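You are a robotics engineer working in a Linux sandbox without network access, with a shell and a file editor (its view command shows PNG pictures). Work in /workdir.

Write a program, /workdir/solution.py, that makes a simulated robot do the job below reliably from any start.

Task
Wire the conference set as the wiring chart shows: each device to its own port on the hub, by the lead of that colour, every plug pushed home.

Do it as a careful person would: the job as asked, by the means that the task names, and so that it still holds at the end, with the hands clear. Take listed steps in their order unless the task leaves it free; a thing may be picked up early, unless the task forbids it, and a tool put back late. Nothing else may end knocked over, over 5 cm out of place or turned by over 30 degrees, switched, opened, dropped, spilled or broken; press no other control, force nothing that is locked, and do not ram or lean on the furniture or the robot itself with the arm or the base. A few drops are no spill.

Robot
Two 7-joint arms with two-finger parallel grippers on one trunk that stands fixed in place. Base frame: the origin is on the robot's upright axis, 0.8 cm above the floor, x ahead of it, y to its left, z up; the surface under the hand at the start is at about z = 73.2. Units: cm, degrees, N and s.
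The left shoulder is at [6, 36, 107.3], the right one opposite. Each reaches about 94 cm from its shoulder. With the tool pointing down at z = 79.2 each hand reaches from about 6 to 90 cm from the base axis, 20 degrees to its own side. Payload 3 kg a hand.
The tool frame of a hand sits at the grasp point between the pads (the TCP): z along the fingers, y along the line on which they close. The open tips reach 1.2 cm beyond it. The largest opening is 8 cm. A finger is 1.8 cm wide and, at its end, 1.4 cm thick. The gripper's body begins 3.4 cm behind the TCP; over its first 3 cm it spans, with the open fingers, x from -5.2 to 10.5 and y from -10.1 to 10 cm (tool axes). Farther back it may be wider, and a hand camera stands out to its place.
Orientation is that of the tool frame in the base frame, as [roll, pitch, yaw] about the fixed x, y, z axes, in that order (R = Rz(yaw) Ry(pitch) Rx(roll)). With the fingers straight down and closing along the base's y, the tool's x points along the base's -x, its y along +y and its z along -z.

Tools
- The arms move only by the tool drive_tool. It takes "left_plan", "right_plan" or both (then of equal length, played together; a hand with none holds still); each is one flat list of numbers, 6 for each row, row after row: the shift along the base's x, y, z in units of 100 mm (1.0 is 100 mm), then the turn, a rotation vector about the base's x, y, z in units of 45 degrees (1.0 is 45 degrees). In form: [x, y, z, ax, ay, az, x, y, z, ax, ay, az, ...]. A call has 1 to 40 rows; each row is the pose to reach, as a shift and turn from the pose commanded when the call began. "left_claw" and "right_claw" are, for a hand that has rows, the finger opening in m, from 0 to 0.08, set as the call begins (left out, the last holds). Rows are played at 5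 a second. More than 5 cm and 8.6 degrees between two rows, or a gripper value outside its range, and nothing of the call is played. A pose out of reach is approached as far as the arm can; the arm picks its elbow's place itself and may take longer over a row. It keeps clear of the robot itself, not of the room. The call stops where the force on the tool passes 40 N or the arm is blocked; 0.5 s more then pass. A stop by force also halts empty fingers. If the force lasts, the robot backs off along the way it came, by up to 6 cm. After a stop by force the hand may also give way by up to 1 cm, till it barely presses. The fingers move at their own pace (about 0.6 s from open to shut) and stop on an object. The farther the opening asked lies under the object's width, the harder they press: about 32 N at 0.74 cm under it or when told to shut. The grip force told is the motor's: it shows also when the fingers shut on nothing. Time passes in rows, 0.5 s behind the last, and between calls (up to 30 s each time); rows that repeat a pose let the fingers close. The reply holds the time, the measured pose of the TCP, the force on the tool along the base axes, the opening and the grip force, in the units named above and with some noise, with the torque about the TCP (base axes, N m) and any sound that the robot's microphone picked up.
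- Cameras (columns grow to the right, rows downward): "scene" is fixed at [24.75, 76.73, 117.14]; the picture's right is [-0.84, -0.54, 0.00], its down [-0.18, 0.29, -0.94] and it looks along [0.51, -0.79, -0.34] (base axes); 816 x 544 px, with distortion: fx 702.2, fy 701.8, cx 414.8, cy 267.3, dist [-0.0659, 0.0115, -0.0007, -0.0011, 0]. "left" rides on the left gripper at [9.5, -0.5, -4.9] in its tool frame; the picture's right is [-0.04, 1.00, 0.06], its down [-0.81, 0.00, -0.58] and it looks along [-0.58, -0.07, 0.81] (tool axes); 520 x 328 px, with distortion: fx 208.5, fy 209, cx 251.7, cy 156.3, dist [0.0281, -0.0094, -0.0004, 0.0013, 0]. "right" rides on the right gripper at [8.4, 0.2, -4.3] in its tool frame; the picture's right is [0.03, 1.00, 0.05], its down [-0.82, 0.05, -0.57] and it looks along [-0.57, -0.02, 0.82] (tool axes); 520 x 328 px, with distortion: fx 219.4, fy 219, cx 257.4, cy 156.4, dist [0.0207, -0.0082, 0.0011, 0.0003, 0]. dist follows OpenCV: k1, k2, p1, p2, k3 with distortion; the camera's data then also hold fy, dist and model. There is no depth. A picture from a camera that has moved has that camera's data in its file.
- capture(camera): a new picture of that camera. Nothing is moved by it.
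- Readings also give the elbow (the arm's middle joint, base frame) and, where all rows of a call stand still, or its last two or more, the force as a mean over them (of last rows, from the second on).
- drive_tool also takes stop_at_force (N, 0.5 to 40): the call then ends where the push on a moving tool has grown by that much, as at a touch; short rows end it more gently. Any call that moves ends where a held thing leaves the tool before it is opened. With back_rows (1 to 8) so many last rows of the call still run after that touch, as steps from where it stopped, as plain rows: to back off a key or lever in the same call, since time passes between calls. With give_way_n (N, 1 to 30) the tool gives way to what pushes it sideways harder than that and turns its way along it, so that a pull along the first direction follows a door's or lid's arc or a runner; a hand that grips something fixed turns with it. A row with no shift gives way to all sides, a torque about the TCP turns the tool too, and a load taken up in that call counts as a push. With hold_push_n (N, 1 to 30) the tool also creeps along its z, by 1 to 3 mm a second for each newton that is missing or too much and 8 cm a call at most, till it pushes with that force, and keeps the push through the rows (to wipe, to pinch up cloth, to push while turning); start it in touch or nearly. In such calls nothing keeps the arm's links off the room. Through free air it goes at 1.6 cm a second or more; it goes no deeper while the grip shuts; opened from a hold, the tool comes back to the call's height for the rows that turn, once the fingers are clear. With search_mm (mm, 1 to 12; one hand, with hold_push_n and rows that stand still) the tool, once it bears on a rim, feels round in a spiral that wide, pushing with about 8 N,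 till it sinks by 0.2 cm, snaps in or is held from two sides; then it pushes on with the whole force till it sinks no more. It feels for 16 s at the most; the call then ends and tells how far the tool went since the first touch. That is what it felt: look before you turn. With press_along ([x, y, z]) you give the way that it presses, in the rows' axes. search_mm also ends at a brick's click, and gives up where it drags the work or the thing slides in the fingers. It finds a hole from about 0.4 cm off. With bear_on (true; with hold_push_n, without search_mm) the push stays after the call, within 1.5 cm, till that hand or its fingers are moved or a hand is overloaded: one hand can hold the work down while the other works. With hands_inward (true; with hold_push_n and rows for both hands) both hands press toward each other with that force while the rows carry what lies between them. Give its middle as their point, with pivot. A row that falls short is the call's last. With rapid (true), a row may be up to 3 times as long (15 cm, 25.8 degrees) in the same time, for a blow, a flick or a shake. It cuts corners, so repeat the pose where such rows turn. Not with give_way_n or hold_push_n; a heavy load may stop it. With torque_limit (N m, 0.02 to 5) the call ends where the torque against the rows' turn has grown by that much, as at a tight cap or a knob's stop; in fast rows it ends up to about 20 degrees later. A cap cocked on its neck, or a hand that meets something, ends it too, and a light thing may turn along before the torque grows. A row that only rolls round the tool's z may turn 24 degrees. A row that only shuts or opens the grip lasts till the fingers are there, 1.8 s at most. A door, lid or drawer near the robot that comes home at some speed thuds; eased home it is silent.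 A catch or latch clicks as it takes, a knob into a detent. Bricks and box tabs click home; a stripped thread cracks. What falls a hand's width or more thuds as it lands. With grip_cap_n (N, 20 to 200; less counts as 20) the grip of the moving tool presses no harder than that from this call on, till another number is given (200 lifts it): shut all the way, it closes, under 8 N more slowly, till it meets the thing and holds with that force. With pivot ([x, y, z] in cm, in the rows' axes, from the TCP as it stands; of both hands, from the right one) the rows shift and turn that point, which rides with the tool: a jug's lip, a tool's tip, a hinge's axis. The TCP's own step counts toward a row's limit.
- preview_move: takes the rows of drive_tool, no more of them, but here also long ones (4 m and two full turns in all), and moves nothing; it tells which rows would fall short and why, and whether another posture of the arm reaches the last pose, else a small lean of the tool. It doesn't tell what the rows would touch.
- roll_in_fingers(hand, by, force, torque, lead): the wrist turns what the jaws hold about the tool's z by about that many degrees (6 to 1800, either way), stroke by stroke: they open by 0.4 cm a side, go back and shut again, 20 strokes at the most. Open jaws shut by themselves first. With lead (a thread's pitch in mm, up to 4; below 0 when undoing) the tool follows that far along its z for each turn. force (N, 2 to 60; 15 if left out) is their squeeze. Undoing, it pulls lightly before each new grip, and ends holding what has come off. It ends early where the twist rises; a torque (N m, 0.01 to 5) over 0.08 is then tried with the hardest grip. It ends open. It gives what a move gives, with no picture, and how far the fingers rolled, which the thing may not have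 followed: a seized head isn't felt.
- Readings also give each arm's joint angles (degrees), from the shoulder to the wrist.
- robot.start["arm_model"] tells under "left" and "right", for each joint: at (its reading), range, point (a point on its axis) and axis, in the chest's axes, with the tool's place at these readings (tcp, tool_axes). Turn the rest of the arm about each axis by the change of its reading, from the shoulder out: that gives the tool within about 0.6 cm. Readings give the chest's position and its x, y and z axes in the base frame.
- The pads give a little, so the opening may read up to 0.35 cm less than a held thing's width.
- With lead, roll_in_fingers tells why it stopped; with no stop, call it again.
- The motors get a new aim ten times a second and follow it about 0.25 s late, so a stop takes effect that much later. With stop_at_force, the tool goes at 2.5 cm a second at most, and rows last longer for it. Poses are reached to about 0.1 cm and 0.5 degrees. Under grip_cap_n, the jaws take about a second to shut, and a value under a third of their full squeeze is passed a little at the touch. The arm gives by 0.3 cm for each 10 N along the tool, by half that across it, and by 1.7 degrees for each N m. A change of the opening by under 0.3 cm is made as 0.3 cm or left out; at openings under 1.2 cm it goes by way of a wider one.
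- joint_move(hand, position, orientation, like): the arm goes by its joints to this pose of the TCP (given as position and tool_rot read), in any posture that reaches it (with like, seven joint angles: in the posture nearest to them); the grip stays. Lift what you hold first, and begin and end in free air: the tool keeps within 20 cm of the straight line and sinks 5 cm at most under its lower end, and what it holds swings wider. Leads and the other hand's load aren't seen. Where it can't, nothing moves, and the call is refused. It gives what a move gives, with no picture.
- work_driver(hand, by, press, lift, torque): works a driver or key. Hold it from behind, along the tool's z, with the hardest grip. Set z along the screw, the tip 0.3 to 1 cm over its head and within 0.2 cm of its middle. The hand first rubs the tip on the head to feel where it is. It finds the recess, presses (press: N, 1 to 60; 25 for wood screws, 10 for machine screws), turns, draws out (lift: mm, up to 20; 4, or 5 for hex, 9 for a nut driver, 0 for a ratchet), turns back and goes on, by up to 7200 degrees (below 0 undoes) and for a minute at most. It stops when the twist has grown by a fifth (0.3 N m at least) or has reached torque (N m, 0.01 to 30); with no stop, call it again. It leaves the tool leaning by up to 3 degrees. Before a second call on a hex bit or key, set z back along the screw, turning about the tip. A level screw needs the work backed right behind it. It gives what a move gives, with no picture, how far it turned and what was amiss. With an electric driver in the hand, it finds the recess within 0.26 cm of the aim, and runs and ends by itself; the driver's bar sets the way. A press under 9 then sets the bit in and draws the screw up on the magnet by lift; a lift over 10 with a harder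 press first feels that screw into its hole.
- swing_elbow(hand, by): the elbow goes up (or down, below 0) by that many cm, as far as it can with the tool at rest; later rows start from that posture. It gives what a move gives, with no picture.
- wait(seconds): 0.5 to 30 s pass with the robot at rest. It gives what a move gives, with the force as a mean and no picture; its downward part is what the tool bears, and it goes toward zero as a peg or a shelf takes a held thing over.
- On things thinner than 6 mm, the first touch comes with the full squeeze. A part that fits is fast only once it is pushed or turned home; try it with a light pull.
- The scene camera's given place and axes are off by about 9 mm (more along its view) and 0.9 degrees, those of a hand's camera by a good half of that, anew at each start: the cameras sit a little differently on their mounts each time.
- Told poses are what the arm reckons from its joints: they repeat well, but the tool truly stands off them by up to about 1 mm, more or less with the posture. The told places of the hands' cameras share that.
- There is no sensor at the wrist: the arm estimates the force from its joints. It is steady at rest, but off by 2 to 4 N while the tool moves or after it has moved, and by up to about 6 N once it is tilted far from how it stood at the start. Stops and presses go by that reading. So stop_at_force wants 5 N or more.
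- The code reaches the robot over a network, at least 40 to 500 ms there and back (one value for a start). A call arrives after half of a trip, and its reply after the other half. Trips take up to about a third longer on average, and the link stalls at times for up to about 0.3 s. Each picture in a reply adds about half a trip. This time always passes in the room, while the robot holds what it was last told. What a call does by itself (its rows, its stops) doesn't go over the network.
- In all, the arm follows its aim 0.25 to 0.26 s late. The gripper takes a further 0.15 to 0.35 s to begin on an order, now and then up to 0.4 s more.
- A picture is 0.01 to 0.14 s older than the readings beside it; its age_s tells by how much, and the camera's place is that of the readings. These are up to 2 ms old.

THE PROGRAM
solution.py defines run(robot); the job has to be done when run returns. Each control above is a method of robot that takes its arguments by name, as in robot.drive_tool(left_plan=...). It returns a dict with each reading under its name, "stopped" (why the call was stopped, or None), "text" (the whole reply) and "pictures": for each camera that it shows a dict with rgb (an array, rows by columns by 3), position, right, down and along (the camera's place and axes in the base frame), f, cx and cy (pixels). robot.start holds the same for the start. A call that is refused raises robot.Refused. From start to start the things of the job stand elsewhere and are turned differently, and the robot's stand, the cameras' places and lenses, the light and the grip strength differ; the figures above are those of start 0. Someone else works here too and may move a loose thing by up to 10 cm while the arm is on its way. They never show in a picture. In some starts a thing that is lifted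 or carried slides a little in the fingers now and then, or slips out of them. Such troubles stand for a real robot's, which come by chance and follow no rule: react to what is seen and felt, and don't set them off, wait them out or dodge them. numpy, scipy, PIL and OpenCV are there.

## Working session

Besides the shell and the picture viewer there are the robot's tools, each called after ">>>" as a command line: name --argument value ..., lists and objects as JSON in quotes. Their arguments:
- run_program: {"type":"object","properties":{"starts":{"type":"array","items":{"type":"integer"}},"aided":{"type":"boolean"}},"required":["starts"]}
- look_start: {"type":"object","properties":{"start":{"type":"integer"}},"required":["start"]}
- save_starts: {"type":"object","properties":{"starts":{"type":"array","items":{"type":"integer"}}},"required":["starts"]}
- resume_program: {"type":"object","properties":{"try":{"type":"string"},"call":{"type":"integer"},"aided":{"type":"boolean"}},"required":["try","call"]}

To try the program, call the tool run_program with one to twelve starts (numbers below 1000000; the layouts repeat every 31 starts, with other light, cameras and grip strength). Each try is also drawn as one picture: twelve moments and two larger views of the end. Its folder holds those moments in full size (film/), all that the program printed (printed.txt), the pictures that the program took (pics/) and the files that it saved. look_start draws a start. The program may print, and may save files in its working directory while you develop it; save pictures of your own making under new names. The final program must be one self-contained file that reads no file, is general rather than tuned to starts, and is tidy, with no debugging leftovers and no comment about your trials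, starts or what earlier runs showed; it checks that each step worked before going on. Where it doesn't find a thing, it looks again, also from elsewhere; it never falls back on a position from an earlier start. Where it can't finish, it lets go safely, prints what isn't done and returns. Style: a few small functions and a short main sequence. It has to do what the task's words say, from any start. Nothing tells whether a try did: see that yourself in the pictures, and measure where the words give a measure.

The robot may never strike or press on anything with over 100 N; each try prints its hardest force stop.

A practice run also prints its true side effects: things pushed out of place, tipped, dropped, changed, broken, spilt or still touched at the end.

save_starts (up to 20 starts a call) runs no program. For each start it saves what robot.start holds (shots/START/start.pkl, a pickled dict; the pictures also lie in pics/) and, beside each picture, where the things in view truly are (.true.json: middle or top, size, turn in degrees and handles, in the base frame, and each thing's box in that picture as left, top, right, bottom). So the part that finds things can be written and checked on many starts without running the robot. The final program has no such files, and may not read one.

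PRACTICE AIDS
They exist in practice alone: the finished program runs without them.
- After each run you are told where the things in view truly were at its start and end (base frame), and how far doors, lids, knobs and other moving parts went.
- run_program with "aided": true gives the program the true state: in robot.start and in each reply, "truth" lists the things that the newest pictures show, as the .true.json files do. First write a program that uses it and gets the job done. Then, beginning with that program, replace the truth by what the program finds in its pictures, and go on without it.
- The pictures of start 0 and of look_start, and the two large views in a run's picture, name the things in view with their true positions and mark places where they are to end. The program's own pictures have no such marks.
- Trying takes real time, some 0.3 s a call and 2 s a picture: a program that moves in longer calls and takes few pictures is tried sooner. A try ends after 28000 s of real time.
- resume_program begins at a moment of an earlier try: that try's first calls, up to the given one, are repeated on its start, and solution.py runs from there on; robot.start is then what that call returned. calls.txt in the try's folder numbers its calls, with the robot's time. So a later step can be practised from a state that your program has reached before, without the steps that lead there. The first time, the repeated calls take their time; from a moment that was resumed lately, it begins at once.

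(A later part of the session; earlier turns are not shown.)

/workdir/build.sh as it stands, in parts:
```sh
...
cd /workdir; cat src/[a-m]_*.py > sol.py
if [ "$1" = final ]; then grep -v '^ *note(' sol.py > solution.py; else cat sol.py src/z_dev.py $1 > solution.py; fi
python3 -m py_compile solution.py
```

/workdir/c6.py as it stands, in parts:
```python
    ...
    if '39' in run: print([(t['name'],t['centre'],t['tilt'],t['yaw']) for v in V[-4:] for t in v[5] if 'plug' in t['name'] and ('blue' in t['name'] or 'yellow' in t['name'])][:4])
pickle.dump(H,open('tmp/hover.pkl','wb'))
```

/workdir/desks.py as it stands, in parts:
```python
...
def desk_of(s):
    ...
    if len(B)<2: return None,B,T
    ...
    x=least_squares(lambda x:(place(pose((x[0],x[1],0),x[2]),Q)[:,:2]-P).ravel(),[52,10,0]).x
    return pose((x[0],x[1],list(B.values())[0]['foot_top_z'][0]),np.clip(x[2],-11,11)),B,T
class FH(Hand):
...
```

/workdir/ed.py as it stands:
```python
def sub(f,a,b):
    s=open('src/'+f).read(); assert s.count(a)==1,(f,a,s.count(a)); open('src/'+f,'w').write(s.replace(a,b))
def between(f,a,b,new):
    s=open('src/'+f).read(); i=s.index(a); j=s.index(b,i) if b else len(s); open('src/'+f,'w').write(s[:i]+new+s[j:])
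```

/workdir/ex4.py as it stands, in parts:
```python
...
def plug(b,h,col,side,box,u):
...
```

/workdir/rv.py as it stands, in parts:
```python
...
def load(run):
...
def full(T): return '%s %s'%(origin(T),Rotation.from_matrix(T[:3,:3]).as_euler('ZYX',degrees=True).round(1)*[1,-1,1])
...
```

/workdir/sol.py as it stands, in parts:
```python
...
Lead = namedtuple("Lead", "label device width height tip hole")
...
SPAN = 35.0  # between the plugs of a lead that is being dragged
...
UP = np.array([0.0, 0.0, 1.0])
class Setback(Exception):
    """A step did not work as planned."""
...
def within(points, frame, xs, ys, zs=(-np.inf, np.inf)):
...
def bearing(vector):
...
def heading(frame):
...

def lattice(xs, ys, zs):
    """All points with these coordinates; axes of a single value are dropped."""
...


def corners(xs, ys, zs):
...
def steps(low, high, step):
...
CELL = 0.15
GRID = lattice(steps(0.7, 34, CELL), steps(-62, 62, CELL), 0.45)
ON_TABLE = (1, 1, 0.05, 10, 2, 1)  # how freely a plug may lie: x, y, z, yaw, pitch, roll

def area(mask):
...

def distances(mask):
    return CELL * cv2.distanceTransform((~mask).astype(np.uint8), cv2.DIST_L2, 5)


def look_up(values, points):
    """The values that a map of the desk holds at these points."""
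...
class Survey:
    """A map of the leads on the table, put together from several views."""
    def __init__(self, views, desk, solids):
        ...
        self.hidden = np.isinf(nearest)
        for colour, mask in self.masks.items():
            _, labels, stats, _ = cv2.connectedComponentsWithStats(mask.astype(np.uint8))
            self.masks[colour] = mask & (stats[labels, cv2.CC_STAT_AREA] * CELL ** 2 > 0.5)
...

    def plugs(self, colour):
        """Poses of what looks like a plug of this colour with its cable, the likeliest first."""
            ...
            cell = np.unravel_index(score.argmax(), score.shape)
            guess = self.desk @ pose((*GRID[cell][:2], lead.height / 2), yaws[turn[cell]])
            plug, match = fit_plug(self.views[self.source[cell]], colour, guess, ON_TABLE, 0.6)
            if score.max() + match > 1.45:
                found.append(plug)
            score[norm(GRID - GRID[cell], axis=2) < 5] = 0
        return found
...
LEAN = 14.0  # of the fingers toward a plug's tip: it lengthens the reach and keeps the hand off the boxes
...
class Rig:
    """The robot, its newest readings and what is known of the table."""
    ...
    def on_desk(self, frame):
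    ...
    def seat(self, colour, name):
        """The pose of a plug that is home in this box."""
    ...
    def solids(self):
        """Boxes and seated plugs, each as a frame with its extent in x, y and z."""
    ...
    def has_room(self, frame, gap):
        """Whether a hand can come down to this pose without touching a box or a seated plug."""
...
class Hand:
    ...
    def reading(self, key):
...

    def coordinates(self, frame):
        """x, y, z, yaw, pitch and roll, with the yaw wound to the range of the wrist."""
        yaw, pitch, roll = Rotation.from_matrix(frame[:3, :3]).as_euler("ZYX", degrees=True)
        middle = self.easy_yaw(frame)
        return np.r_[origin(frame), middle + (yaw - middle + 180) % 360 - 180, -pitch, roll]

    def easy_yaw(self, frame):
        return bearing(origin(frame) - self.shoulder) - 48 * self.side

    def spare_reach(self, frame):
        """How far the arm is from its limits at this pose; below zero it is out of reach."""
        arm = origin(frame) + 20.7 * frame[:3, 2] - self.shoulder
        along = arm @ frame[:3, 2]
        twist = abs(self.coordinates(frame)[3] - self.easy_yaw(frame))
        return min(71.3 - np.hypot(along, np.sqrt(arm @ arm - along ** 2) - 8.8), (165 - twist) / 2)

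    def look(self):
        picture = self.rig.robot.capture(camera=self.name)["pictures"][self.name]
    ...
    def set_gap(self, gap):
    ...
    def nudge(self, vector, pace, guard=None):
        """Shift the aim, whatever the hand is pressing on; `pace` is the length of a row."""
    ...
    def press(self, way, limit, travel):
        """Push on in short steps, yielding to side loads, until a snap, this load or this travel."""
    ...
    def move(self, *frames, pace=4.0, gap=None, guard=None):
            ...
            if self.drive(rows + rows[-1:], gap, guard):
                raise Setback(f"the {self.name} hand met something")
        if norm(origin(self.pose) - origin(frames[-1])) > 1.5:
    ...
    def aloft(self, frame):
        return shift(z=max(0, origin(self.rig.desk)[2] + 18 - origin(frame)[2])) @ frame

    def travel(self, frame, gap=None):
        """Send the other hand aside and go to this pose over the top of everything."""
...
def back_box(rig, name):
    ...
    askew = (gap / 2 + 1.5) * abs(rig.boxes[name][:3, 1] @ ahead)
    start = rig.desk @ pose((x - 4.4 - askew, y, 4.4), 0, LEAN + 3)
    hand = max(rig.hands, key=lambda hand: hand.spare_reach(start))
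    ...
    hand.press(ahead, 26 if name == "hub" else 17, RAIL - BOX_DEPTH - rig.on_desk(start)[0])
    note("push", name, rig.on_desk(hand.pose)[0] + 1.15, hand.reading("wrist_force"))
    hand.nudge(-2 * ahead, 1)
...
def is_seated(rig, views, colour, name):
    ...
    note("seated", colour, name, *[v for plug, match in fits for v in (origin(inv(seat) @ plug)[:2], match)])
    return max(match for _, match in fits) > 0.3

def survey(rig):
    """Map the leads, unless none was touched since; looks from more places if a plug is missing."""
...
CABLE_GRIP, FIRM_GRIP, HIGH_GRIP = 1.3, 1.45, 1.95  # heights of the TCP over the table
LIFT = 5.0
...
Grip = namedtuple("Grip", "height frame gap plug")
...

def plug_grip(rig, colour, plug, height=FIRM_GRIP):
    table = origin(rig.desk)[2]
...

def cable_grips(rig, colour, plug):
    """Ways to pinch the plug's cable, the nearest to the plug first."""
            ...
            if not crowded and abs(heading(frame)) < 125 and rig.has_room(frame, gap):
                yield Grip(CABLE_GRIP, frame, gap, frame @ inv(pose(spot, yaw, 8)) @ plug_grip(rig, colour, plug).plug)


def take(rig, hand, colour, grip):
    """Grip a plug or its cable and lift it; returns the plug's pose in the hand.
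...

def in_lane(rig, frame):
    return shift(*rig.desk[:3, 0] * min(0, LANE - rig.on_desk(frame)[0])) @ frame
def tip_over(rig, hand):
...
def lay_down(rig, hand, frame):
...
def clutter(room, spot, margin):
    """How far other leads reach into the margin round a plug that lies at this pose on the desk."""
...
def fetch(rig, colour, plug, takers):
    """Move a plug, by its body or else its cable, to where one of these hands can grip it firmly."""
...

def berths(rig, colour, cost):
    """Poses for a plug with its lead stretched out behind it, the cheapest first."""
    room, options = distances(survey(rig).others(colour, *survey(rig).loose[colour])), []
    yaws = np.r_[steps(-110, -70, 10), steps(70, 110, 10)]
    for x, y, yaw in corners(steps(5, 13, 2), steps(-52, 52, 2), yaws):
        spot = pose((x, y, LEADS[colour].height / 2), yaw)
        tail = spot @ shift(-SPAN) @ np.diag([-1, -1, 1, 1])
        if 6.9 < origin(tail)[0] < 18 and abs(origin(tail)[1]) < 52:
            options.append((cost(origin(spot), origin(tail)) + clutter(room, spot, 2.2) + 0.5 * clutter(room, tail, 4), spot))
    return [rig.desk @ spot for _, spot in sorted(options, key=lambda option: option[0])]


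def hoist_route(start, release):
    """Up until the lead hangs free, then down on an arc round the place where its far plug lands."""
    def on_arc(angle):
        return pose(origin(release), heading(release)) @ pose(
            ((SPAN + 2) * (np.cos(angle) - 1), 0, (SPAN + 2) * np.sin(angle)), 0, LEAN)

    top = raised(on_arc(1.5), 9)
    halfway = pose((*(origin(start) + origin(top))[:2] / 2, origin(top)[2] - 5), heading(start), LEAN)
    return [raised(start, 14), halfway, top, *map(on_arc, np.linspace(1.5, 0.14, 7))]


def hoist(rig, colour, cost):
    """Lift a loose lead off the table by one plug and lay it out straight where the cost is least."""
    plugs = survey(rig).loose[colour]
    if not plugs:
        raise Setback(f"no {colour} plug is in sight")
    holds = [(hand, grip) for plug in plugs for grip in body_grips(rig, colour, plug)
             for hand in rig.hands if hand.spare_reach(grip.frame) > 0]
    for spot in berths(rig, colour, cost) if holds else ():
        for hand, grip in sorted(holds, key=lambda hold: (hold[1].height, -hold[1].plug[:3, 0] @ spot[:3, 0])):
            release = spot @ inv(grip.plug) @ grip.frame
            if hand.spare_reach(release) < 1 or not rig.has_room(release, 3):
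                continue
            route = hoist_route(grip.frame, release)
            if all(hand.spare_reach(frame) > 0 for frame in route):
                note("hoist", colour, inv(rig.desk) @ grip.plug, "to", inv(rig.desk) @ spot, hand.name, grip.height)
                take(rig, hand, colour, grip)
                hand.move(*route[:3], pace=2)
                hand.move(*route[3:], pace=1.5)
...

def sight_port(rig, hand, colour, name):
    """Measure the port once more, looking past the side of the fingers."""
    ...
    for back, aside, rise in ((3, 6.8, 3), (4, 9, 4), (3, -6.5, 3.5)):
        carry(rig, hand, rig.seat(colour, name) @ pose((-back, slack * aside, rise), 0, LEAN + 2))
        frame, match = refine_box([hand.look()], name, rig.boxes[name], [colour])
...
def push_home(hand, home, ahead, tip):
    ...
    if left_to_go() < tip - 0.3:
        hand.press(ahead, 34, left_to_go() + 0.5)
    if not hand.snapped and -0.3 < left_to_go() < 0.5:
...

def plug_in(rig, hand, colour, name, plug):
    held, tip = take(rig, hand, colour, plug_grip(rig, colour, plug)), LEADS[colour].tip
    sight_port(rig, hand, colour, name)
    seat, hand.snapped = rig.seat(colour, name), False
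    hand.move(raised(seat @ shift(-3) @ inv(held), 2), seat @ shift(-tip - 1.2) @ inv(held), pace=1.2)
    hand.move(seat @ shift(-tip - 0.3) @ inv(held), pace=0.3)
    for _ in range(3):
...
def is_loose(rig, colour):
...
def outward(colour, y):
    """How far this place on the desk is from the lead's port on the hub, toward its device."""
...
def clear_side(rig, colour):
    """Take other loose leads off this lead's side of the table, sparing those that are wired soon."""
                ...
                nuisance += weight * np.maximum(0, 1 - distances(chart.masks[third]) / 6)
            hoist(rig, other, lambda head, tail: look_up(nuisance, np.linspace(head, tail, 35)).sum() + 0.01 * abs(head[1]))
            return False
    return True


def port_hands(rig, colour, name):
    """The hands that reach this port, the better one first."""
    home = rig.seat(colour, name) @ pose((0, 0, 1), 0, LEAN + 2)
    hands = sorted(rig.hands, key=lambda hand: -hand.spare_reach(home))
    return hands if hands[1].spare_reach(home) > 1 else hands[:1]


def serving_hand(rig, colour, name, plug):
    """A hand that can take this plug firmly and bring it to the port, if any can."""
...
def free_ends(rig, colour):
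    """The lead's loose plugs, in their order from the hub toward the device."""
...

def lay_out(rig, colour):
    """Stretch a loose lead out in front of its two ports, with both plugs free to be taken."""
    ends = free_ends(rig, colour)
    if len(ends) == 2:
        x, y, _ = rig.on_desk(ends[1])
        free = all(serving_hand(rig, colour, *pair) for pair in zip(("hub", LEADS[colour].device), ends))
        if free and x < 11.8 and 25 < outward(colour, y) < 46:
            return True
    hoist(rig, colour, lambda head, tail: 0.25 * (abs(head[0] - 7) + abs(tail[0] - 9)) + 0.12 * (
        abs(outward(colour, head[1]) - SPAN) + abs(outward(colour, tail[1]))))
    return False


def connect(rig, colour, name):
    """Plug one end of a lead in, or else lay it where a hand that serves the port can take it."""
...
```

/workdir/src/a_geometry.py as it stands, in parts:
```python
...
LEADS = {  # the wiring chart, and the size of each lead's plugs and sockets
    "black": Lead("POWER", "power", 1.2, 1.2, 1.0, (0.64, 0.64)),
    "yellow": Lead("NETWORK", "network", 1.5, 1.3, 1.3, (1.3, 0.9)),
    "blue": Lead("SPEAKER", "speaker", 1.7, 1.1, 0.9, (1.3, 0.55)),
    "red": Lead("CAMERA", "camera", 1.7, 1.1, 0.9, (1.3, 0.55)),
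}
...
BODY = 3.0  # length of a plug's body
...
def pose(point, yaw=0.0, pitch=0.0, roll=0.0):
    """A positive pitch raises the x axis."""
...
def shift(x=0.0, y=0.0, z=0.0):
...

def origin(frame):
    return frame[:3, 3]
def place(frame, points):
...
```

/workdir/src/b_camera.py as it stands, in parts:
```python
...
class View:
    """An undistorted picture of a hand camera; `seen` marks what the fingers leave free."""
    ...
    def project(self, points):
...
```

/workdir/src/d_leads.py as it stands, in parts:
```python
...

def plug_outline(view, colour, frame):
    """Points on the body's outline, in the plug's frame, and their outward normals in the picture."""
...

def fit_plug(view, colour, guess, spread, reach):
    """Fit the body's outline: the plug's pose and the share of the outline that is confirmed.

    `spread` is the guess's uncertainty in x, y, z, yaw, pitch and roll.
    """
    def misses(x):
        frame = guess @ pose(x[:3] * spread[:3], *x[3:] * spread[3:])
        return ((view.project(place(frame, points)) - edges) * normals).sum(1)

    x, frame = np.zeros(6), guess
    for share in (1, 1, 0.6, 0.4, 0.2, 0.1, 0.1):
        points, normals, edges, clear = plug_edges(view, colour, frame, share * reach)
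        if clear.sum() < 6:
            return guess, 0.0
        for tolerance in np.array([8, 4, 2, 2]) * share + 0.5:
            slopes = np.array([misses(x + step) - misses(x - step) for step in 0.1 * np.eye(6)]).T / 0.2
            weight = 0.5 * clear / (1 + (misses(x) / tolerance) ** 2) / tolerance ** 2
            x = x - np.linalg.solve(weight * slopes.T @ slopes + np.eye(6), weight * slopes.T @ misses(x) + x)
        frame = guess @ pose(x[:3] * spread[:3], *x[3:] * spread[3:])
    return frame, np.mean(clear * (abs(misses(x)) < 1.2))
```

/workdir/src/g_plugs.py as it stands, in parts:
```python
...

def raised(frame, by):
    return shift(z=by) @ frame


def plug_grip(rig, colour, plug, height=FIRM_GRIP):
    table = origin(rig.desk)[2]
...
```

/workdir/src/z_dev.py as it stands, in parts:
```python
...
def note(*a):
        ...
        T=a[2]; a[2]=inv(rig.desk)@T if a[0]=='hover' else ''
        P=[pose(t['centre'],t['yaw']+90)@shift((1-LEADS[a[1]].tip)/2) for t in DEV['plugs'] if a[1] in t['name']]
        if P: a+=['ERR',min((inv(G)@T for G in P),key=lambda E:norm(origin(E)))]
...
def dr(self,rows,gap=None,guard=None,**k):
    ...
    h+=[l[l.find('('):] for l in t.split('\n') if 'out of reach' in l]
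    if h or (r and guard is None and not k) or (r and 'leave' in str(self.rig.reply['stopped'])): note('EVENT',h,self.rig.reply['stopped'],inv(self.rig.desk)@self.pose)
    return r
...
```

```bash
cd /workdir && python3 - <<'E'
from ed import *
between('d_leads.py','def fit_plug(',None,'''def fit_plug(view, colour, guess, spread, reach):
    """Fit the body's outline: the plug's pose and the share of the outline that is confirmed.

    `spread` is the guess's uncertainty in x, y, z, yaw, pitch and roll. A plug tilts over its lower edges.
    """
    def moved(x):
        frame = guess @ pose(x[:3] * spread[:3], *x[3:] * spread[3:])
        return raised(frame, origin(guess)[2] + x[2] * spread[2] - origin(frame)[2] + perch(colour, frame) - perch(colour, guess))

    def misses(x):
        return ((view.project(place(moved(x), points)) - edges) * normals).sum(1)

    x = np.zeros(6)
    for share in (1, 1, 0.6, 0.4, 0.2, 0.1, 0.1):
        points, normals, edges, clear = plug_edges(view, colour, moved(x), share * reach)
        if clear.sum() < 6:
            return guess, 0.0
        for tolerance in np.array([8, 4, 2, 2]) * share + 0.5:
            slopes = np.array([misses(x + step) - misses(x - step) for step in 0.1 * np.eye(6)]).T / 0.2
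            weight = 0.5 * clear / (1 + (misses(x) / tolerance) ** 2) / tolerance ** 2
            x = x - np.linalg.solve(weight * slopes.T @ slopes + np.eye(6), weight * slopes.T @ misses(x) + x)
    return moved(x), np.mean(clear * (abs(misses(x)) < 1.2))

''')
sub('d_leads.py','def plug_outline(','''def perch(colour, plug):
    """The height of a plug's middle over the table when it lies tilted like this."""
    lead, (along, across, flat) = LEADS[colour], abs(plug[2, :3])
    thickness = lead.height * np.hypot(across, flat) if colour == "black" else lead.width * across + lead.height * flat
    return (BODY * along + thickness) / 2


def plug_outline(''')
sub('g_plugs.py','''def raised(frame, by):
    return shift(z=by) @ frame


''','')
sub('a_geometry.py','def origin(frame)','''def raised(frame, by):
    return shift(z=by) @ frame


def origin(frame)''')
E
./build.sh; cat > c7.py <<'E'
from rv import *
H=pickle.load(open('tmp/hover.pkl','rb')); rng=np.random.default_rng(0)
def ang(T): return Rotation.from_matrix(T[:3,:3]).as_euler('ZYX',degrees=True)*[1,-1,1]
for spread,starts in (((1,1,0.05,10,8,8),(0,)),((1,1,0.05,10,8,8),(-8,)),((1,1,0.05,10,8,8),(-2,-16)),((1,1,0.05,10,5,5),(-2,-16))):
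  R=[]
  for run,k,c,(name,pic,hand,mount,gap,_),t,g in H:
    if '36' in run and name=='right': continue
    v=View(pic,hand,mount,gap); table={'31':73.2,'33':None}.get(0,None)
    table=pickle.load(open('tmp/tab.pkl','rb'))[run] if 0 else origin(hand)[2]-6.5-1.45
    if table>t['foot_top_z'][0]+0.45 and 90-t['tilt']<10: table-=0.5
    p=90-t['tilt']; T=pose(t['centre'],t['yaw']+90,-p)@shift((1-LEADS[c].tip)/2)
    xy=origin(T)[:2]+rng.normal(0,.15,2); fits=[]
    for p0 in starts:
        G=pose((*xy,table),t['yaw']+90+rng.normal(0,2),p0); G=raised(G,perch(c,G))
        fits.append(fit_plug(v,c,G,spread,0.5))
    f,m=max(fits,key=lambda f:f[1])
    R.append((list(LEADS).index(c),p,-ang(f)[1],ang(f)[2],*origin(inv(T)@f),m,g,k))
  R=np.array(R); print(spread,starts)
  for ci in range(4):
    for lo,hi in ((-1,2),(2,12),(12,40)):
        r=R[(R[:,0]==ci)&(R[:,1]>lo)&(R[:,1]<=hi)]
        if len(r): print('  ',list(LEADS)[ci][:3],hi,len(r),'dp %.1f+-%.1f roll %.1f'%((r[:,2]-r[:,1]).mean(),(r[:,2]-r[:,1]).std(),r[:,3].std()),r[:,4:7].mean(0),r[:,4:7].std(0),'m%.2f'%r[:,7].mean())
  print([(int(r[9]),round(r[3]),r[8]) for r in R if r[8]>1.68 or abs(r[3])>8])
E
python3 c7.py | sed 's/np.float64//g'
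```

```text
(1, 1, 0.05, 10, 8, 8) (0,)
   bla 2 16 dp -2.0+-0.9 roll 7.6 [ 0.11 -0.   -0.01] [0.1  0.04 0.08] m0.92
   bla 12 3 dp -6.4+-1.9 roll 8.8 [ 0.22 -0.03 -0.19] [0.06 0.02 0.08] m0.92
   bla 40 1 dp -11.2+-0.0 roll 0.0 [ 0.22  0.05 -0.3 ] [0. 0. 0.] m0.90
   yel 2 12 dp 4.6+-1.8 roll 2.3 [-0.02 -0.01  0.08] [0.11 0.05 0.1 ] m0.91
   yel 12 12 dp 3.7+-1.9 roll 1.7 [ 0.03 -0.02  0.03] [0.13 0.04 0.09] m0.94
   yel 40 2 dp 5.4+-0.3 roll 2.5 [ 0.02 -0.09  0.01] [0.07 0.02 0.01] m0.92
   blu 2 20 dp -0.0+-3.4 roll 1.4 [ 0.02 -0.02  0.03] [0.15 0.04 0.09] m0.89
   blu 12 8 dp -3.8+-5.3 roll 0.4 [ 0.12 -0.02 -0.08] [0.2  0.03 0.11] m0.88
   blu 40 11 dp -4.6+-11.9 roll 1.3 [ 0.07 -0.02 -0.03] [0.13 0.04 0.08] m0.92
   red 2 15 dp 4.3+-1.3 roll 3.7 [ 0.06 -0.01  0.04] [0.12 0.05 0.06] m0.91
   red 12 22 dp -0.2+-3.8 roll 2.4 [ 0.14 -0.02 -0.06] [0.13 0.04 0.08] m0.87
   red 40 19 dp -3.6+-11.5 roll 0.7 [ 0.03  0.01 -0.07] [0.12 0.05 0.22] m0.85
[(48, -9, (1.08)), (59, -11, (1.08)), (129, 0, (1.69)), (134, -1, (1.69)), (135, 0, (1.71)), (140, -1, (1.71)), (172, 1, (1.71)), (59, -10, (1.09)), (49, 13, (1.04)), (55, 14, (1.04)), (168, -2, (1.71)), (173, -2, (1.71)), (183, 0, (1.71)), (58, -12, (1.12)), (63, -12, (1.09)), (80, -10, (1.09)), (86, -14, (1.09)), (200, 8, (1.84)), (205, 8, (1.8)), (210, 10, (1.87)), (215, 10, (1.87)), (220, -3, (1.84))]
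(1, 1, 0.05, 10, 8, 8) (-8,)
   bla 2 16 dp -1.3+-0.8 roll 6.3 [ 0.13 -0.   -0.02] [0.1  0.04 0.08] m0.92
   bla 12 3 dp -3.8+-0.1 roll 9.1 [ 0.19 -0.03 -0.12] [0.04 0.02 0.03] m0.93
   bla 40 1 dp -6.3+-0.0 roll 0.0 [ 0.17  0.04 -0.18] [0. 0. 0.] m0.93
   yel 2 12 dp 6.6+-1.4 roll 2.6 [-0.07 -0.01  0.14] [0.12 0.04 0.11] m0.92
   yel 12 12 dp 5.0+-1.5 roll 1.5 [ 0.01 -0.03  0.05] [0.12 0.05 0.08] m0.95
   yel 40 2 dp 6.0+-0.2 roll 3.0 [-0.   -0.08  0.03] [0.06 0.01 0.02] m0.89
   blu 2 20 dp 2.4+-2.1 roll 0.7 [-0.   -0.02  0.03] [0.14 0.05 0.07] m0.92
   blu 12 8 dp -2.1+-3.6 roll 0.4 [ 0.08 -0.01 -0.1 ] [0.22 0.03 0.15] m0.87
   blu 40 11 dp -2.7+-9.7 roll 1.5 [ 0.06 -0.02 -0.05] [0.12 0.05 0.16] m0.91
   red 2 15 dp 5.3+-1.3 roll 3.9 [ 0.02 -0.01  0.08] [0.12 0.05 0.05] m0.92
   red 12 22 dp 1.3+-3.5 roll 2.6 [ 0.09 -0.02 -0.03] [0.14 0.05 0.08] m0.88
   red 40 19 dp 2.6+-0.7 roll 0.8 [0.02 0.01 0.04] [0.1  0.05 0.05] m0.91
[(48, -8, (1.08)), (129, 0, (1.69)), (134, 0, (1.69)), (135, 0, (1.71)), (140, -1, (1.71)), (172, 1, (1.71)), (59, -9, (1.09)), (49, -12, (1.04)), (55, 13, (1.04)), (168, -2, (1.71)), (173, -2, (1.71)), (183, 0, (1.71)), (53, -13, (1.12)), (58, -13, (1.12)), (63, -13, (1.09)), (200, 8, (1.84)), (205, 8, (1.8)), (210, 9, (1.87)), (215, 10, (1.87)), (220, 10, (1.84))]
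(1, 1, 0.05, 10, 8, 8) (-2, -16)
   bla 2 16 dp -1.6+-0.9 roll 7.2 [ 0.13 -0.   -0.02] [0.09 0.04 0.07] m0.92
   bla 12 3 dp -5.7+-0.9 roll 9.1 [ 0.21 -0.04 -0.17] [0.06 0.01 0.05] m0.93
   bla 40 1 dp -8.4+-0.0 roll 0.0 [ 0.18  0.03 -0.23] [0. 0. 0.] m0.92
   yel 2 12 dp 6.7+-2.1 roll 2.7 [-0.07 -0.01  0.14] [0.14 0.04 0.12] m0.92
   yel 12 12 dp 4.7+-1.6 roll 1.9 [ 0.01 -0.02  0.05] [0.1  0.05 0.07] m0.95
   yel 40 2 dp 6.1+-0.2 roll 2.7 [-0.01 -0.07  0.03] [0.05 0.01 0.02] m0.94
   blu 2 20 dp 2.9+-2.3 roll 0.9 [-0.02 -0.01  0.05] [0.14 0.05 0.07] m0.92
   blu 12 8 dp -1.6+-5.8 roll 0.3 [ 0.06 -0.02 -0.05] [0.15 0.03 0.11] m0.91
   blu 40 11 dp -3.5+-10.9 roll 1.2 [ 0.07 -0.02 -0.04] [0.12 0.04 0.12] m0.92
   red 2 15 dp 5.1+-1.6 roll 4.1 [ 0.02 -0.01  0.08] [0.13 0.05 0.07] m0.92
   red 12 22 dp 2.3+-3.0 roll 2.6 [ 0.06 -0.02 -0.01] [0.12 0.05 0.06] m0.90
   red 40 19 dp 2.5+-0.7 roll 0.7 [0.03 0.01 0.04] [0.1  0.05 0.05] m0.92
[(48, -9, (1.08)), (129, 0, (1.69)), (134, 0, (1.69)), (135, 0, (1.71)), (140, -1, (1.71)), (172, 0, (1.71)), (59, -10, (1.09)), (44, -11, (1.07)), (49, 13, (1.04)), (55, 14, (1.04)), (168, -2, (1.71)), (173, 0, (1.71)), (183, 0, (1.71)), (86, -14, (1.09)), (200, 8, (1.84)), (205, 8, (1.8)), (210, 10, (1.87)), (215, 10, (1.87)), (220, 10, (1.84))]
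(1, 1, 0.05, 10, 5, 5) (-2, -16)
   bla 2 16 dp -0.0+-1.7 roll 3.0 [ 0.17  0.   -0.03] [0.08 0.04 0.07] m0.92
   bla 12 3 dp -4.7+-3.5 roll 4.8 [ 0.19 -0.03 -0.16] [0.09 0.01 0.08] m0.92
   bla 40 1 dp -0.8+-0.0 roll 0.0 [ 0.09  0.03 -0.07] [0. 0. 0.] m0.91
   yel 2 12 dp 7.4+-2.8 roll 2.1 [-0.07 -0.01  0.16] [0.15 0.05 0.13] m0.92
   yel 12 12 dp 3.9+-2.0 roll 0.9 [ 0.05 -0.02  0.02] [0.11 0.04 0.05] m0.95
   yel 40 2 dp 5.9+-0.2 roll 1.9 [ 0.02 -0.08  0.02] [0.07 0.   0.01] m0.94
   blu 2 20 dp 3.4+-2.9 roll 0.7 [-0.03 -0.01  0.05] [0.14 0.05 0.08] m0.93
   blu 12 8 dp -0.4+-4.1 roll 0.5 [ 0.03 -0.01 -0.07] [0.18 0.03 0.17] m0.89
   blu 40 11 dp -1.5+-6.5 roll 1.4 [ 0.08 -0.02 -0.08] [0.11 0.05 0.18] m0.90
   red 2 15 dp 5.3+-1.8 roll 2.5 [ 0.03 -0.01  0.07] [0.12 0.05 0.07] m0.91
   red 12 22 dp 3.3+-2.7 roll 1.4 [ 0.04 -0.02  0.01] [0.12 0.04 0.07] m0.90
   red 40 19 dp 2.0+-1.1 roll 0.8 [0.04 0.01 0.03] [0.11 0.05 0.05] m0.92
[(129, 0, (1.69)), (134, 0, (1.69)), (135, 0, (1.71)), (140, 0, (1.71)), (172, 0, (1.71)), (168, -2, (1.71)), (173, -2, (1.71)), (183, 1, (1.71)), (200, 5, (1.84)), (205, 4, (1.8)), (210, 6, (1.87)), (215, 6, (1.87)), (220, 5, (1.84))]
```

```bash
cd /workdir && cp -r src src_v2 && python3 - <<'E'
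from ed import *
# geometry
sub('a_geometry.py','''def lattice(xs''','''def angles(frame):
    return Rotation.from_matrix(frame[:3, :3]).as_euler("ZYX", degrees=True) * (1, -1, 1)


def lattice(xs''')
sub('a_geometry.py','''def origin(frame)''','''def pitched(frame, by):
    return frame @ pose((0, 0, 0), 0, by)


def origin(frame)''')
# hands
between('e_hands.py','    def coordinates(','    def look(','''    def coordinates(self, frame):
        """x, y, z, yaw, pitch and roll, with the yaw wound to the range of the wrist."""
        (yaw, pitch, roll), middle = angles(frame), self.easy_yaw(frame)
        return np.r_[origin(frame), middle + (yaw - middle + 180) % 360 - 180, pitch, roll]

    def easy_yaw(self, frame):
        return bearing(origin(frame) - self.shoulder) - 48 * self.side

    def spare_reach(self, frame):
        """How far the arm is from its limits at this pose; below zero it is out of reach."""
        arm = origin(frame) + 20.7 * frame[:3, 2] - self.shoulder
        along = arm @ frame[:3, 2]
        twist = abs(self.coordinates(frame)[3] - self.easy_yaw(frame))
        return min(71.3 - np.hypot(along, np.sqrt(arm @ arm - along ** 2) - 8.8), (165 - twist) / 8)

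''')
# leads
sub('d_leads.py','ON_TABLE = (1, 1, 0.05, 10, 2, 1)','ON_TABLE = (1, 1, 0.05, 10, 8, 8)')
sub('d_leads.py','''            guess = self.desk @ pose((*GRID[cell][:2], lead.height / 2), yaws[turn[cell]])
''','''            guess = lying(self.desk, colour, self.desk @ pose(GRID[cell], yaws[turn[cell]]), -6)
''')
sub('d_leads.py','def plug_outline(','''def lying(desk, colour, plug, pitch=0.0, roll=0.0):
    """This plug as it would lie on the table with this tilt."""
    frame = pose((*origin(plug)[:2], origin(desk)[2]), heading(plug), pitch, roll)
    return raised(frame, perch(colour, frame))


def plug_outline(''')
sub('d_leads.py','''                found.append(plug)
''','''                found.append(lying(self.desk, colour, plug))
''')
sub('d_leads.py','''        frame = guess @ pose(x[:3] * spread[:3], *x[3:] * spread[3:])
        return raised(frame, origin(guess)[2] + x[2] * spread[2] - origin(frame)[2] + perch(colour, frame) - perch(colour, guess))
''','''        frame = level @ pose(x[:3] * spread[:3], *tilt + x[3:] * spread[3:])
        return raised(frame, perch(colour, frame) - perch(colour, guess))
''')
sub('d_leads.py','''    x = np.zeros(6)
    for share in''','''    x, level = np.zeros(6), pose(origin(guess), heading(guess))
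    tilt = angles(inv(level) @ guess)
    for share in''')
E
./build.sh; cat > c8.py <<'E'
# old vs new survey plug detection
from rv import *
import sol, sol_old, time
for run in sys.argv[1:]:
    V,M=load(run); bad=0; E={0:[],1:[]}
    for mi,(n,k,desk,boxes,plugged) in enumerate(M):
        if mi%2: continue
        rig=Rig.__new__(Rig); rig.boxes=boxes; rig.plugged={p:1 for p in plugged}; vs=V[n-k+1:n+1]
        T={(t['name'],tuple(t['centre'])):t for v in vs for t in v.truth if 'plug' in t['name']}.values()
        for j,mod in enumerate((sol_old,sol)):
            S=mod.Survey(vs,desk,rig.solids())
            for c in LEADS:
                due=2-sum(c in p for p in plugged); P=S.plugs(c) if due else []
                if len(P)!=due: print(run,mi+1,'old new'.split()[j],c,len(P),due)
                for p in P[:due]:
                    e=min((inv(pose(t['centre'],t['yaw']+90))@p for t in T if c in t['name']),key=lambda e:norm(origin(e)))
                    E[j].append((*origin(e)[:2],heading(e)))
    for j in E: print(run,j,np.std(E[j],0),np.abs(E[j]).max(0))
E
python3 c8.py 017_start33 017_start39 017_start38
```

```text
017_start33 7 old yellow 3 2
017_start33 7 new yellow 3 2
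017_start33 0 [0.16 0.07 1.55] [0.47 0.18 4.25]
017_start33 1 [0.14 0.06 1.87] [0.42 0.17 4.2 ]
017_start39 0 [ 0.1   0.1  17.66] [  0.34   0.35 177.08]
017_start39 1 [ 0.11  0.07 17.83] [  0.35   0.26 178.85]
017_start38 29 old red 1 2
017_start38 29 new red 1 2
017_start38 0 [0.14 0.11 2.04] [0.41 0.3  6.28]
017_start38 1 [0.11 0.11 2.38] [0.35 0.28 5.93]
```

```bash
cd /workdir && grep -H WOUND runs/01[4-7]*/log.txt | cut -c6-190 | head -20; grep -H "fell short\|refused" runs/01[4-7]*/log.txt | cut -c6-200 | head
```

```text
017_start35/log.txt: 431 #48 WOUND left True [-150.  -34.  132.  136.   30.   22.   63.] <51.04 58.84 80.81|103.8 14.1 -0.2>
017_start35/log.txt: 647 #69 WOUND left False [-94. -58.  78.  89.  44.  97.  70.] <62.63 16.67 118.00|81.5 13.8 0.0>
017_start35/log.txt: 659 #69 WOUND left True [-124.  -66.  109.  131.   73.   49.   40.] <51.58 56.86 80.93|103.5 14.0 0.0>
017_start35/log.txt: 836 #86 WOUND left False [-95. -28. 106. 106.  44.  66. -80.] <63.80 10.87 107.35|-75.9 14.0 0.1>
017_start35/log.txt: 854 #86 WOUND left True [-127.  -30.  130.  136.   62.   42. -143.] <53.27 33.74 80.80|-96.5 13.9 0.0>
017_start35/log.txt:1270 #126 WOUND left False [ -88.   21.   76.   87.   -7.   92. -108.] <59.88 55.87 121.62|-96.4 14.1 -0.1>
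017_start35/log.txt:1275 #126 WOUND left True [-107.   12.  105.  125.    3.   60. -100.] <57.68 36.76 105.30|-96.5 13.8 0.0>
017_start35/log.txt:1335 #131 WOUND left False [-81. -21.  82. 101.  33.  76. -61.] <62.99 19.52 120.79|-56.3 14.0 -0.2>
017_start35/log.txt:1342 #131 WOUND left True [-105.  -42.  121.   84.   51.   71.  -78.] <64.93 -5.19 104.45|-87.0 13.9 0.1>
017_start35/log.txt:1383 #135 WOUND left False [-98. -73. 108. 105.  69.  66.  70.] <64.28 15.64 82.20|85.4 7.8 -0.1>
017_start35/log.txt:1395 #136 WOUND left True [-113.  -78.  116.   77.   67.   53.   13.] <75.91 5.09 80.69|13.9 15.5 0.0>
017_start35/log.txt:1514 #148 WOUND left False [-96. -16. 101.  94.  30.  82. -88.] <62.74 15.84 120.41|-90.3 13.9 0.3>
017_start35/log.txt:1520 #148 WOUND left True [-105.  -42.  121.   84.   51.   71.  -78.] <64.90 -5.21 104.44|-86.6 14.1 -0.2>
017_start35/log.txt:1560 #152 WOUND left False [-91. -70. 109. 107.  69.  61.  48.] <61.52 8.94 82.24|57.5 7.7 0.2>
017_start35/log.txt:1572 #153 WOUND left True [-110.  -76.  116.   87.   71.   50.    5.] <74.61 10.44 80.62|14.0 15.8 0.3>
014_start0/log.txt: 316 #32 fail a move was refused: row 1 steps farther than a row can; nothing moved
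014_start0/log.txt: 324 #32 fail a move was refused: row 1 steps farther than a row can; nothing moved
014_start0/log.txt: 326 #32 fail a move was refused: row 1 steps farther than a row can; nothing moved
014_start0/log.txt: 327 #32 fail a move was refused: row 1 steps farther than a row can; nothing moved
014_start0/log.txt: 329 #32 fail a move was refused: row 1 steps farther than a row can; nothing moved
014_start0/log.txt: 330 #32 fail a move was refused: row 1 steps farther than a row can; nothing moved
014_start16/log.txt: 220 #32 fail the right hand fell short
014_start16/log.txt: 232 #32 fail the right hand fell short
014_start16/log.txt: 244 #32 fail the right hand fell short
014_start16/log.txt: 255 #32 fail a move was refused: row 1 steps farther than a row can; nothing moved
```

```bash
cd /workdir && python3 - <<'E'
from ed import *
between('e_hands.py','    def travel(',None,'''    def is_wound(self):
        return abs(self.reading("joint angles")[0]) > 85

    def travel(self, frame, gap=None):
        """Send the other hand aside and go to this pose over the top of everything."""
        for hand in self.rig.hands:
            if hand is not self or self.is_wound():
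                hand.rest()
        self.move(self.aloft(self.pose), self.aloft(frame), frame, gap=gap)

    def rest(self):
        """Go aside, and unwind the shoulder if it has turned far round."""
        if not self.resting:
            self.move(self.aloft(self.pose), shift(63, 49 * self.side, origin(self.rig.desk)[2] + 26))
            if self.is_wound():
                with suppress(self.rig.robot.Refused):
                    self.rig.reply = self.rig.robot.joint_move(
                        hand=self.name, position=self.reading("position").tolist(),
                        orientation=self.reading("tool_rot").tolist(), like=[0, 10, 0, 115, 0, 55, 0])
                note("UNWIND", self.name, self.reading("joint angles").round(), self.rig.reply["stopped"])
            self.resting = True
''')
sub('e_hands.py','''                raise Setback(f"the {self.name} hand met something")''','''                raise Setback(f"the {self.name} hand met something or lost what it held")''')
sub('e_hands.py','''        return shift(z=max(0, origin(self.rig.desk)[2] + 18 - origin(frame)[2])) @ frame''','''        return raised(frame, max(0, 18 - self.rig.on_desk(frame)[2]))''')
sub('f_setup.py','pose((x - 4.4 - askew, y, 4.4), 0, LEAN + 3)','pose((x - 4.6 - askew, y, 4.4), 0, 27)')
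sub('f_setup.py','''rig.on_desk(hand.pose)[0] + 1.15''','''rig.on_desk(hand.pose)[0] + 1.25''')
sub('f_setup.py','''    return max(match for _, match in fits) > 0.3''','''    return max(match for _, match in fits) > 0.5''')

between('g_plugs.py','def plug_grip(','def cable_grips(','''def plug_grip(rig, colour, plug, height=FIRM_GRIP, lean=LEAN):
    frame = pose((*place(plug, (-0.2, 0, 0))[:2], origin(rig.desk)[2] + height), heading(plug), lean)
    return Grip(height, frame, LEADS[colour].width + 1.1, plug)


def body_grips(rig, colour, plug):
    """The grip on the plug's body if there is room for it; a high one if a cable lies alongside."""
    chart, half = survey(rig), LEADS[colour].width / 2
    others = chart.others(colour, plug)
    own = chart.masks[colour] & ~within(chart.points, plug, (-2, 2), (-half - 0.5, half + 0.5))
    on_top = within(chart.points, plug, (-1.2, 1.2), (0.2 - half, half - 0.2)) & others
    beside = within(chart.points, plug, (-1.2, 1.3), (-half - 2, half + 2)) & (others | own)
    grip = plug_grip(rig, colour, plug, FIRM_GRIP if area(beside) < 0.25 else HIGH_GRIP)
    return [grip] if area(on_top) < 0.2 and rig.has_room(grip.frame, grip.gap) else []


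''')
sub('g_plugs.py','inv(pose(spot, yaw, 8)) @ plug_grip(rig, colour, plug).plug)','inv(pose(spot, yaw, 8)) @ plug)')
between('d_leads.py','        for colour, mask in self.masks.items():\n            _, labels','    def plugs(','''        self.masks = {colour: patches(mask, 0.5) for colour, mask in self.masks.items()}

    def others(self, colour, *plugs):
        """Where the other leads lie. Specks on these plugs, which mirror any colour, are left out."""
        shiny = np.any([within(self.points, plug, (-2.5, 3.3), (-1.2, 1.2)) for plug in plugs], axis=0)
        return np.any([mask & ~shiny | patches(mask, 2.5) for other, mask in self.masks.items() if other != colour], axis=0)

''')
sub('d_leads.py','def distances(','''def patches(mask, least):
    """The connected parts of the mask that have at least this area."""
    _, labels, stats, _ = cv2.connectedComponentsWithStats(mask.astype(np.uint8))
    return mask & (stats[labels, cv2.CC_STAT_AREA] * CELL ** 2 > least)


def distances(''')
between('g_plugs.py','def take(','def in_lane(','''def close_look(rig, hand, colour, grip):
    """The grip, corrected by a look from just above it; the hand leans less at a plug that lies nose down."""
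    plug, match = fit_plug(hand.look(), colour, lying(rig.desk, colour, grip.plug, -8), ON_TABLE, 0.5)
    note("hover", colour, plug, match, hand.name, grip.height)
    if match < 0.4:
        raise Setback(f"the {colour} plug is no longer where it was")
    _, pitch, roll = angles(plug)
    pitch = min(-1, pitch + LEADS[colour].droop)
    lean = max(6, angles(grip.frame)[1] + pitch + 2)
    return plug_grip(rig, colour, lying(rig.desk, colour, plug, pitch, roll), grip.height, lean)


def take(rig, hand, colour, grip):
    """Grip a plug or its cable and lift it; returns the plug's pose in the hand.

    A cable is barely lifted, since a plug that dangles from it turns over.
    """
    rig.survey, lead, on_cable = None, LEADS[colour], grip.height == CABLE_GRIP
    hand.travel(pose(origin(grip.frame) + 6.5 * UP, heading(grip.frame), 8), gap=grip.gap)
    if not on_cable:
        grip = close_look(rig, hand, colour, grip)
    hand.move(raised(grip.frame, 4))
    hand.move(raised(grip.frame, 0.6), pace=0.5, guard=10)
    hand.nudge(-(1.1 if on_cable else 0.6) * UP, 0.1, guard=6)
    hand.set_gap(0)
    hand.taken_at = raised(grip.frame, origin(hand.pose)[2] - origin(grip.frame)[2])
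    note("grip", hand.gap, inv(rig.desk) @ hand.pose, hand.reading("wrist_force"))
    on_edge = lead.height - 0.2 < hand.gap < min(lead.height + 0.15, lead.width - 0.16)
    if not on_edge and not -0.3 < hand.gap - (0.45 if on_cable else lead.width) < (0.12 if on_cable else 0.25):
        raise Setback(f"the {colour} lead was not gripped as planned")
    hand.move(raised(grip.frame, 1.5 if on_cable else LIFT), pace=1.2)
    if on_edge and lead.height < lead.width:
        tip_over(rig, hand)
        raise Setback(f"the {colour} plug lay on its edge")
    _, pitch, roll = angles(grip.plug)
    cornerwise = np.clip(14 * (hand.gap - lead.width), 0, 2)
    return inv(hand.taken_at) @ lying(rig.desk, colour, grip.plug, pitch, cornerwise * roll)


''')
between('a_geometry.py','Lead = ','Box = ','''Lead = namedtuple("Lead", "label device width height tip hole droop")
LEADS = {  # the wiring chart and the size of plugs and sockets; droop: how far its shadow makes a plug seem to dip
    "black": Lead("POWER", "power", 1.2, 1.2, 1.0, (0.64, 0.64), -1),
    "yellow": Lead("NETWORK", "network", 1.5, 1.3, 1.3, (1.3, 0.9), 5),
    "blue": Lead("SPEAKER", "speaker", 1.7, 1.1, 0.9, (1.3, 0.55), 1),
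    "red": Lead("CAMERA", "camera", 1.7, 1.1, 0.9, (1.3, 0.55), 3),
}
''')
between('g_plugs.py','def berths(',None,'''def berths(rig, colour, cost):
    """Poses for a plug with its lead stretched out behind it that beat the present one, the best first."""
    plugs = survey(rig).loose[colour]
    room, options = distances(survey(rig).others(colour, *plugs)), []

    def total(head, tail):
        return cost(origin(head), origin(tail)) + clutter(room, head, 2.2) + 0.5 * clutter(room, tail, 4)

    present = min((total(*ends) for ends in itertools.permutations(inv(rig.desk) @ plugs, 2)), default=np.inf)
    for x, y, yaw in corners(steps(5, 13, 2), steps(-52, 52, 2), np.r_[steps(-110, -70, 10), steps(70, 110, 10)]):
        head = pose((x, y, LEADS[colour].height / 2), yaw)
        tail = head @ pose((-SPAN, 0, 0), 180)
        if 6.9 < origin(tail)[0] < 18 and abs(origin(tail)[1]) < 52:
            options.append((total(head, tail), head))
    return [rig.desk @ head for value, head in sorted(options, key=lambda option: option[0]) if value < present - 1]


def hoist_route(start, release):
    """Up until the lead hangs free, then down on an arc round the place where its far plug lands.

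    The plug is held nose up, so that the cable does not take a kink behind it.
    """
    def on_arc(angle):
        turn = np.radians(angle)
        return pose(origin(release), heading(release)) @ pose(
            (SPAN + 2) * np.array([np.cos(turn) - 1, 0, np.sin(turn)]), 0, LEAN + 56 * np.sin(turn))

    top = raised(on_arc(90), 8)
    halfway = pose((*(origin(start) + origin(top))[:2] / 2, origin(top)[2] - 5), heading(start), LEAN + 56)
    return [pitched(raised(start, 18), 30), halfway, top, *map(on_arc, np.linspace(90, 8, 7))]


def hoist(rig, colour, cost):
    """Lift a loose lead by one plug and lay it out where the cost is less; False if there is no such place."""
    plugs = survey(rig).loose[colour]
    if not plugs:
        raise Setback(f"no {colour} plug is in sight")
    holds = [(hand, grip) for plug in plugs for grip in body_grips(rig, colour, plug)
             for hand in rig.hands if hand.spare_reach(grip.frame) > 0]
    if not holds:
        fetch(rig, colour, min(plugs, key=lambda plug: rig.on_desk(plug)[0]), rig.hands)
        return True
    for spot in berths(rig, colour, cost):
        for hand, grip in sorted(holds, key=lambda hold: (hold[1].height, -hold[1].plug[:3, 0] @ spot[:3, 0])):
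            release = spot @ inv(grip.plug) @ grip.frame
            if hand.spare_reach(release) < 0.3 or not rig.has_room(release, 3):
                continue
            route = hoist_route(grip.frame, release)
            if all(hand.spare_reach(frame) > 0 for frame in route):
                note("hoist", colour, inv(rig.desk) @ grip.plug, "to", inv(rig.desk) @ spot, hand.name, grip.height)
                take(rig, hand, colour, grip)
                hand.move(*route[:3], pace=2)
                hand.move(*route[3:], pace=1.5)
                lay_down(rig, hand, release)
                return True
    return False
''')
sub('i_main.py','''            hoist(rig, other, lambda head, tail: look_up(nuisance, np.linspace(head, tail, 35)).sum() + 0.01 * abs(head[1]))
            return False
''','''            if hoist(rig, other, lambda head, tail: look_up(nuisance, np.linspace(head, tail, 35)).sum() + 0.01 * abs(head[1])):
                return False
''')
between('i_main.py','def port_hands(','def serving_hand(','''def port_hands(rig, colour, name):
    """The hands that reach this port, the better one first."""
    home = rig.seat(colour, name) @ pose((0, 0, 1), 0, LEAN + 2)
    hands = sorted(rig.hands, key=lambda hand: -hand.spare_reach(home))
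    return hands if hands[1].spare_reach(home) > 1.5 else hands[:1]


''')
between('i_main.py','def lay_out(','def connect(','''def lay_out(rig, colour):
    """Stretch a loose lead out in front of its two ports, with both plugs free to be taken."""
    def cost(head, tail):
        return 0.25 * (abs(head[0] - 7) + abs(tail[0] - 9) + abs(outward(colour, (head[1] + tail[1]) / 2) - SPAN / 2))

    ends = free_ends(rig, colour)
    if sum(grip.height == FIRM_GRIP for plug in ends for grip in body_grips(rig, colour, plug)) == 2:
        x, y, _ = rig.on_desk(ends[1])
        if x < 13 and 25 < outward(colour, y) < 48:
            return True
    return not hoist(rig, colour, cost)


''')
sub('h_insert.py','''def plug_in(rig, hand, colour, name, plug):
    held, tip = take(rig, hand, colour, plug_grip(rig, colour, plug)), LEADS[colour].tip
    sight_port(rig, hand, colour, name)
''','''def plug_in(rig, hand, colour, name, plug):
    spare = hand.spare_reach(rig.seat(colour, name) @ pose((0, 0, 1), 0, LEAN))
    lean = LEAN + np.clip(4 * (2 - spare), 0, 10)
    held, tip = take(rig, hand, colour, plug_grip(rig, colour, plug, FIRM_GRIP + (lean - LEAN) / 100, lean)), LEADS[colour].tip
    sight_port(rig, hand, colour, name, lean + 2)
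''')
sub('h_insert.py','def sight_port(rig, hand, colour, name):','def sight_port(rig, hand, colour, name, lean):')
sub('h_insert.py','0, LEAN + 2))','0, lean))')
sub('h_insert.py','hand.press(ahead, 34,','hand.press(ahead, 31,')
s=open('src/z_dev.py').read()
s=s.replace("P=[pose(t['centre'],t['yaw']+90)@","P=[pose(t['centre'],t['yaw']+90,t['tilt']-90)@")
s=s.replace("""    if h or (r and""","""    if h and not r and 'heard' not in h[0]:
        if self.rig.reply['time']-DEV.get('last',-99)<15: return r
        DEV['last']=self.rig.reply['time']
    if h or (r and""")
open('src/z_dev.py','w').write(s)
E
./build.sh; cat > c9.py <<'E'
# replay of planning on saved maps
from rv import *
import sol, time
from desks import FH
class Done(Exception): pass
def note(*a):
    if a[0] in('hoist','fetch'): print('   ',*[full(x) if isinstance(x,np.ndarray) and x.shape==(4,4) else x for x in a]); raise Done
sol.note=note
def rig_at(V,M,mi):
    n,k,desk,boxes,plugged=M[mi]
    rig=Rig.__new__(Rig); rig.boxes=boxes; rig.desk=desk; rig.plugged={p:1 for p in plugged}; rig.hands=[FH('left'),FH('right')]
    S=Survey(V[n-k+1:n+1],desk,rig.solids()); S.loose={c:S.plugs(c)[:2-sum(c in p for p in plugged)] for c in LEADS}; rig.survey=S
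    return rig
if __name__=='__main__':
  V,M=load(sys.argv[1])
  for mi in map(int,sys.argv[2:]):
    rig=rig_at(V,M,mi-1); c=[c for c in LEADS if is_loose(rig,c)][0]
    print(mi,c,[f"{c[:3]} {rig.on_desk(p)[:2].round().astype(int)} {heading(inv(rig.desk) @ p):.0f}" for c in LEADS for p in rig.survey.loose[c]]); t=time.time()
    try: print('   ',clear_side(rig,c),lay_out(rig,c))
    except Done: pass
E
python3 c9.py 017_start39 1 3 4 12 13 15 19 20 21 34 35
```

```text
1 black ['bla [15 15] -108', 'bla [27 47] -110', 'yel [ 15 -43] -84', 'yel [14 -9] 92', 'blu [ 6 -5] 90', 'blu [  6 -40] -88', 'red [13 42] 88', 'red [14  7] -88']
    hoist red [13.99  7.01  0.55] [-87.9  -0.    0. ] to [  5.   -30.     0.55] [-100.   -0.    0.] left 1.45
3 black ['bla [12 19] -102', 'bla [27 48] 67', 'yel [ 15 -43] -85', 'yel [14 -9] 91', 'blu [ 6 -5] 90', 'blu [  6 -40] -89', 'red [13  5] 64', 'red [  5 -30] -98']
    hoist black [12.45 19.14  0.6 ] [-102.1   -0.     0. ] to [7.  8.  0.6] [-90.  -0.   0.] left 1.45
4 black ['bla [ 7 44] 86', 'bla [8 8] -80', 'yel [ 15 -43] -85', 'yel [14 -9] 89', 'blu [ 6 -5] 90', 'blu [  6 -40] -89', 'red [13  5] 63', 'red [  5 -30] -98']
    True True
12 yellow ['yel [ 15 -43] -85', 'yel [14 -9] 89', 'blu [ 6 -5] 90', 'blu [  6 -40] -89', 'red [13  5] 63', 'red [  5 -30] -98']
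    hoist yellow [13.77 -8.59  0.65] [88.8 -0.   0. ] to [5.   6.   0.65] [100.  -0.   0.] right 1.45
13 yellow ['yel [  8 -33] -81', 'yel [7 2] 90', 'blu [  6 -40] -88', 'blu [ 6 -5] 89', 'red [ 3 20] 88', 'red [  5 -16] -75']
    hoist red [  5.09 -15.63   0.55] [-75.2  -0.    0. ] to [13.   -8.    0.55] [90. -0.  0.] right 1.95
15 yellow ['yel [15  5] -77', 'yel [13 39] 92', 'blu [  6 -40] -89', 'blu [ 6 -5] 89', 'red [  4 -15] -66', 'red [ 3 20] 87']
    hoist red [  4.42 -15.48   0.55] [-66.5  -0.    0. ] to [13.   -8.    0.55] [90. -0.  0.] right 1.45
19 blue ['blu [  6 -40] -89', 'blu [ 6 -5] 90', 'red [  5 -16] -68', 'red [ 3 20] 75']
    hoist red [  4.64 -15.75   0.55] [-68.1  -0.    0. ] to [5.   4.   0.55] [-100.   -0.    0.] left 1.45
20 blue ['blu [ 6 -5] 89', 'blu [  6 -40] -89', 'red [13 38] 66', 'red [5 4] -96']
    True True
21 blue ['blu [  7 -16] 89', 'blu [  8 -51] -77', 'red [13 38] 66', 'red [5 4] -97']
    hoist blue [  7.13 -16.13   0.55] [89.2 -0.   0. ] to [ 9.   -2.    0.55] [90. -0.  0.] right 1.45
34 red ['blu [  9 -33] -87', 'red [12  4] 71', 'red [  5 -30] -97']
    hoist red [  5.12 -29.53   0.55] [-96.7  -0.    0. ] to [ 7.   -8.    0.55] [90. -0.  0.] right 1.45
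35 red ['blu [  9 -33] -86', 'red [12  4] 69', 'red [  5 -29] -98']
    hoist red [  5.05 -29.49   0.55] [-97.6  -0.    0. ] to [ 9.   -8.    0.55] [90. -0.  0.] right 1.45
```

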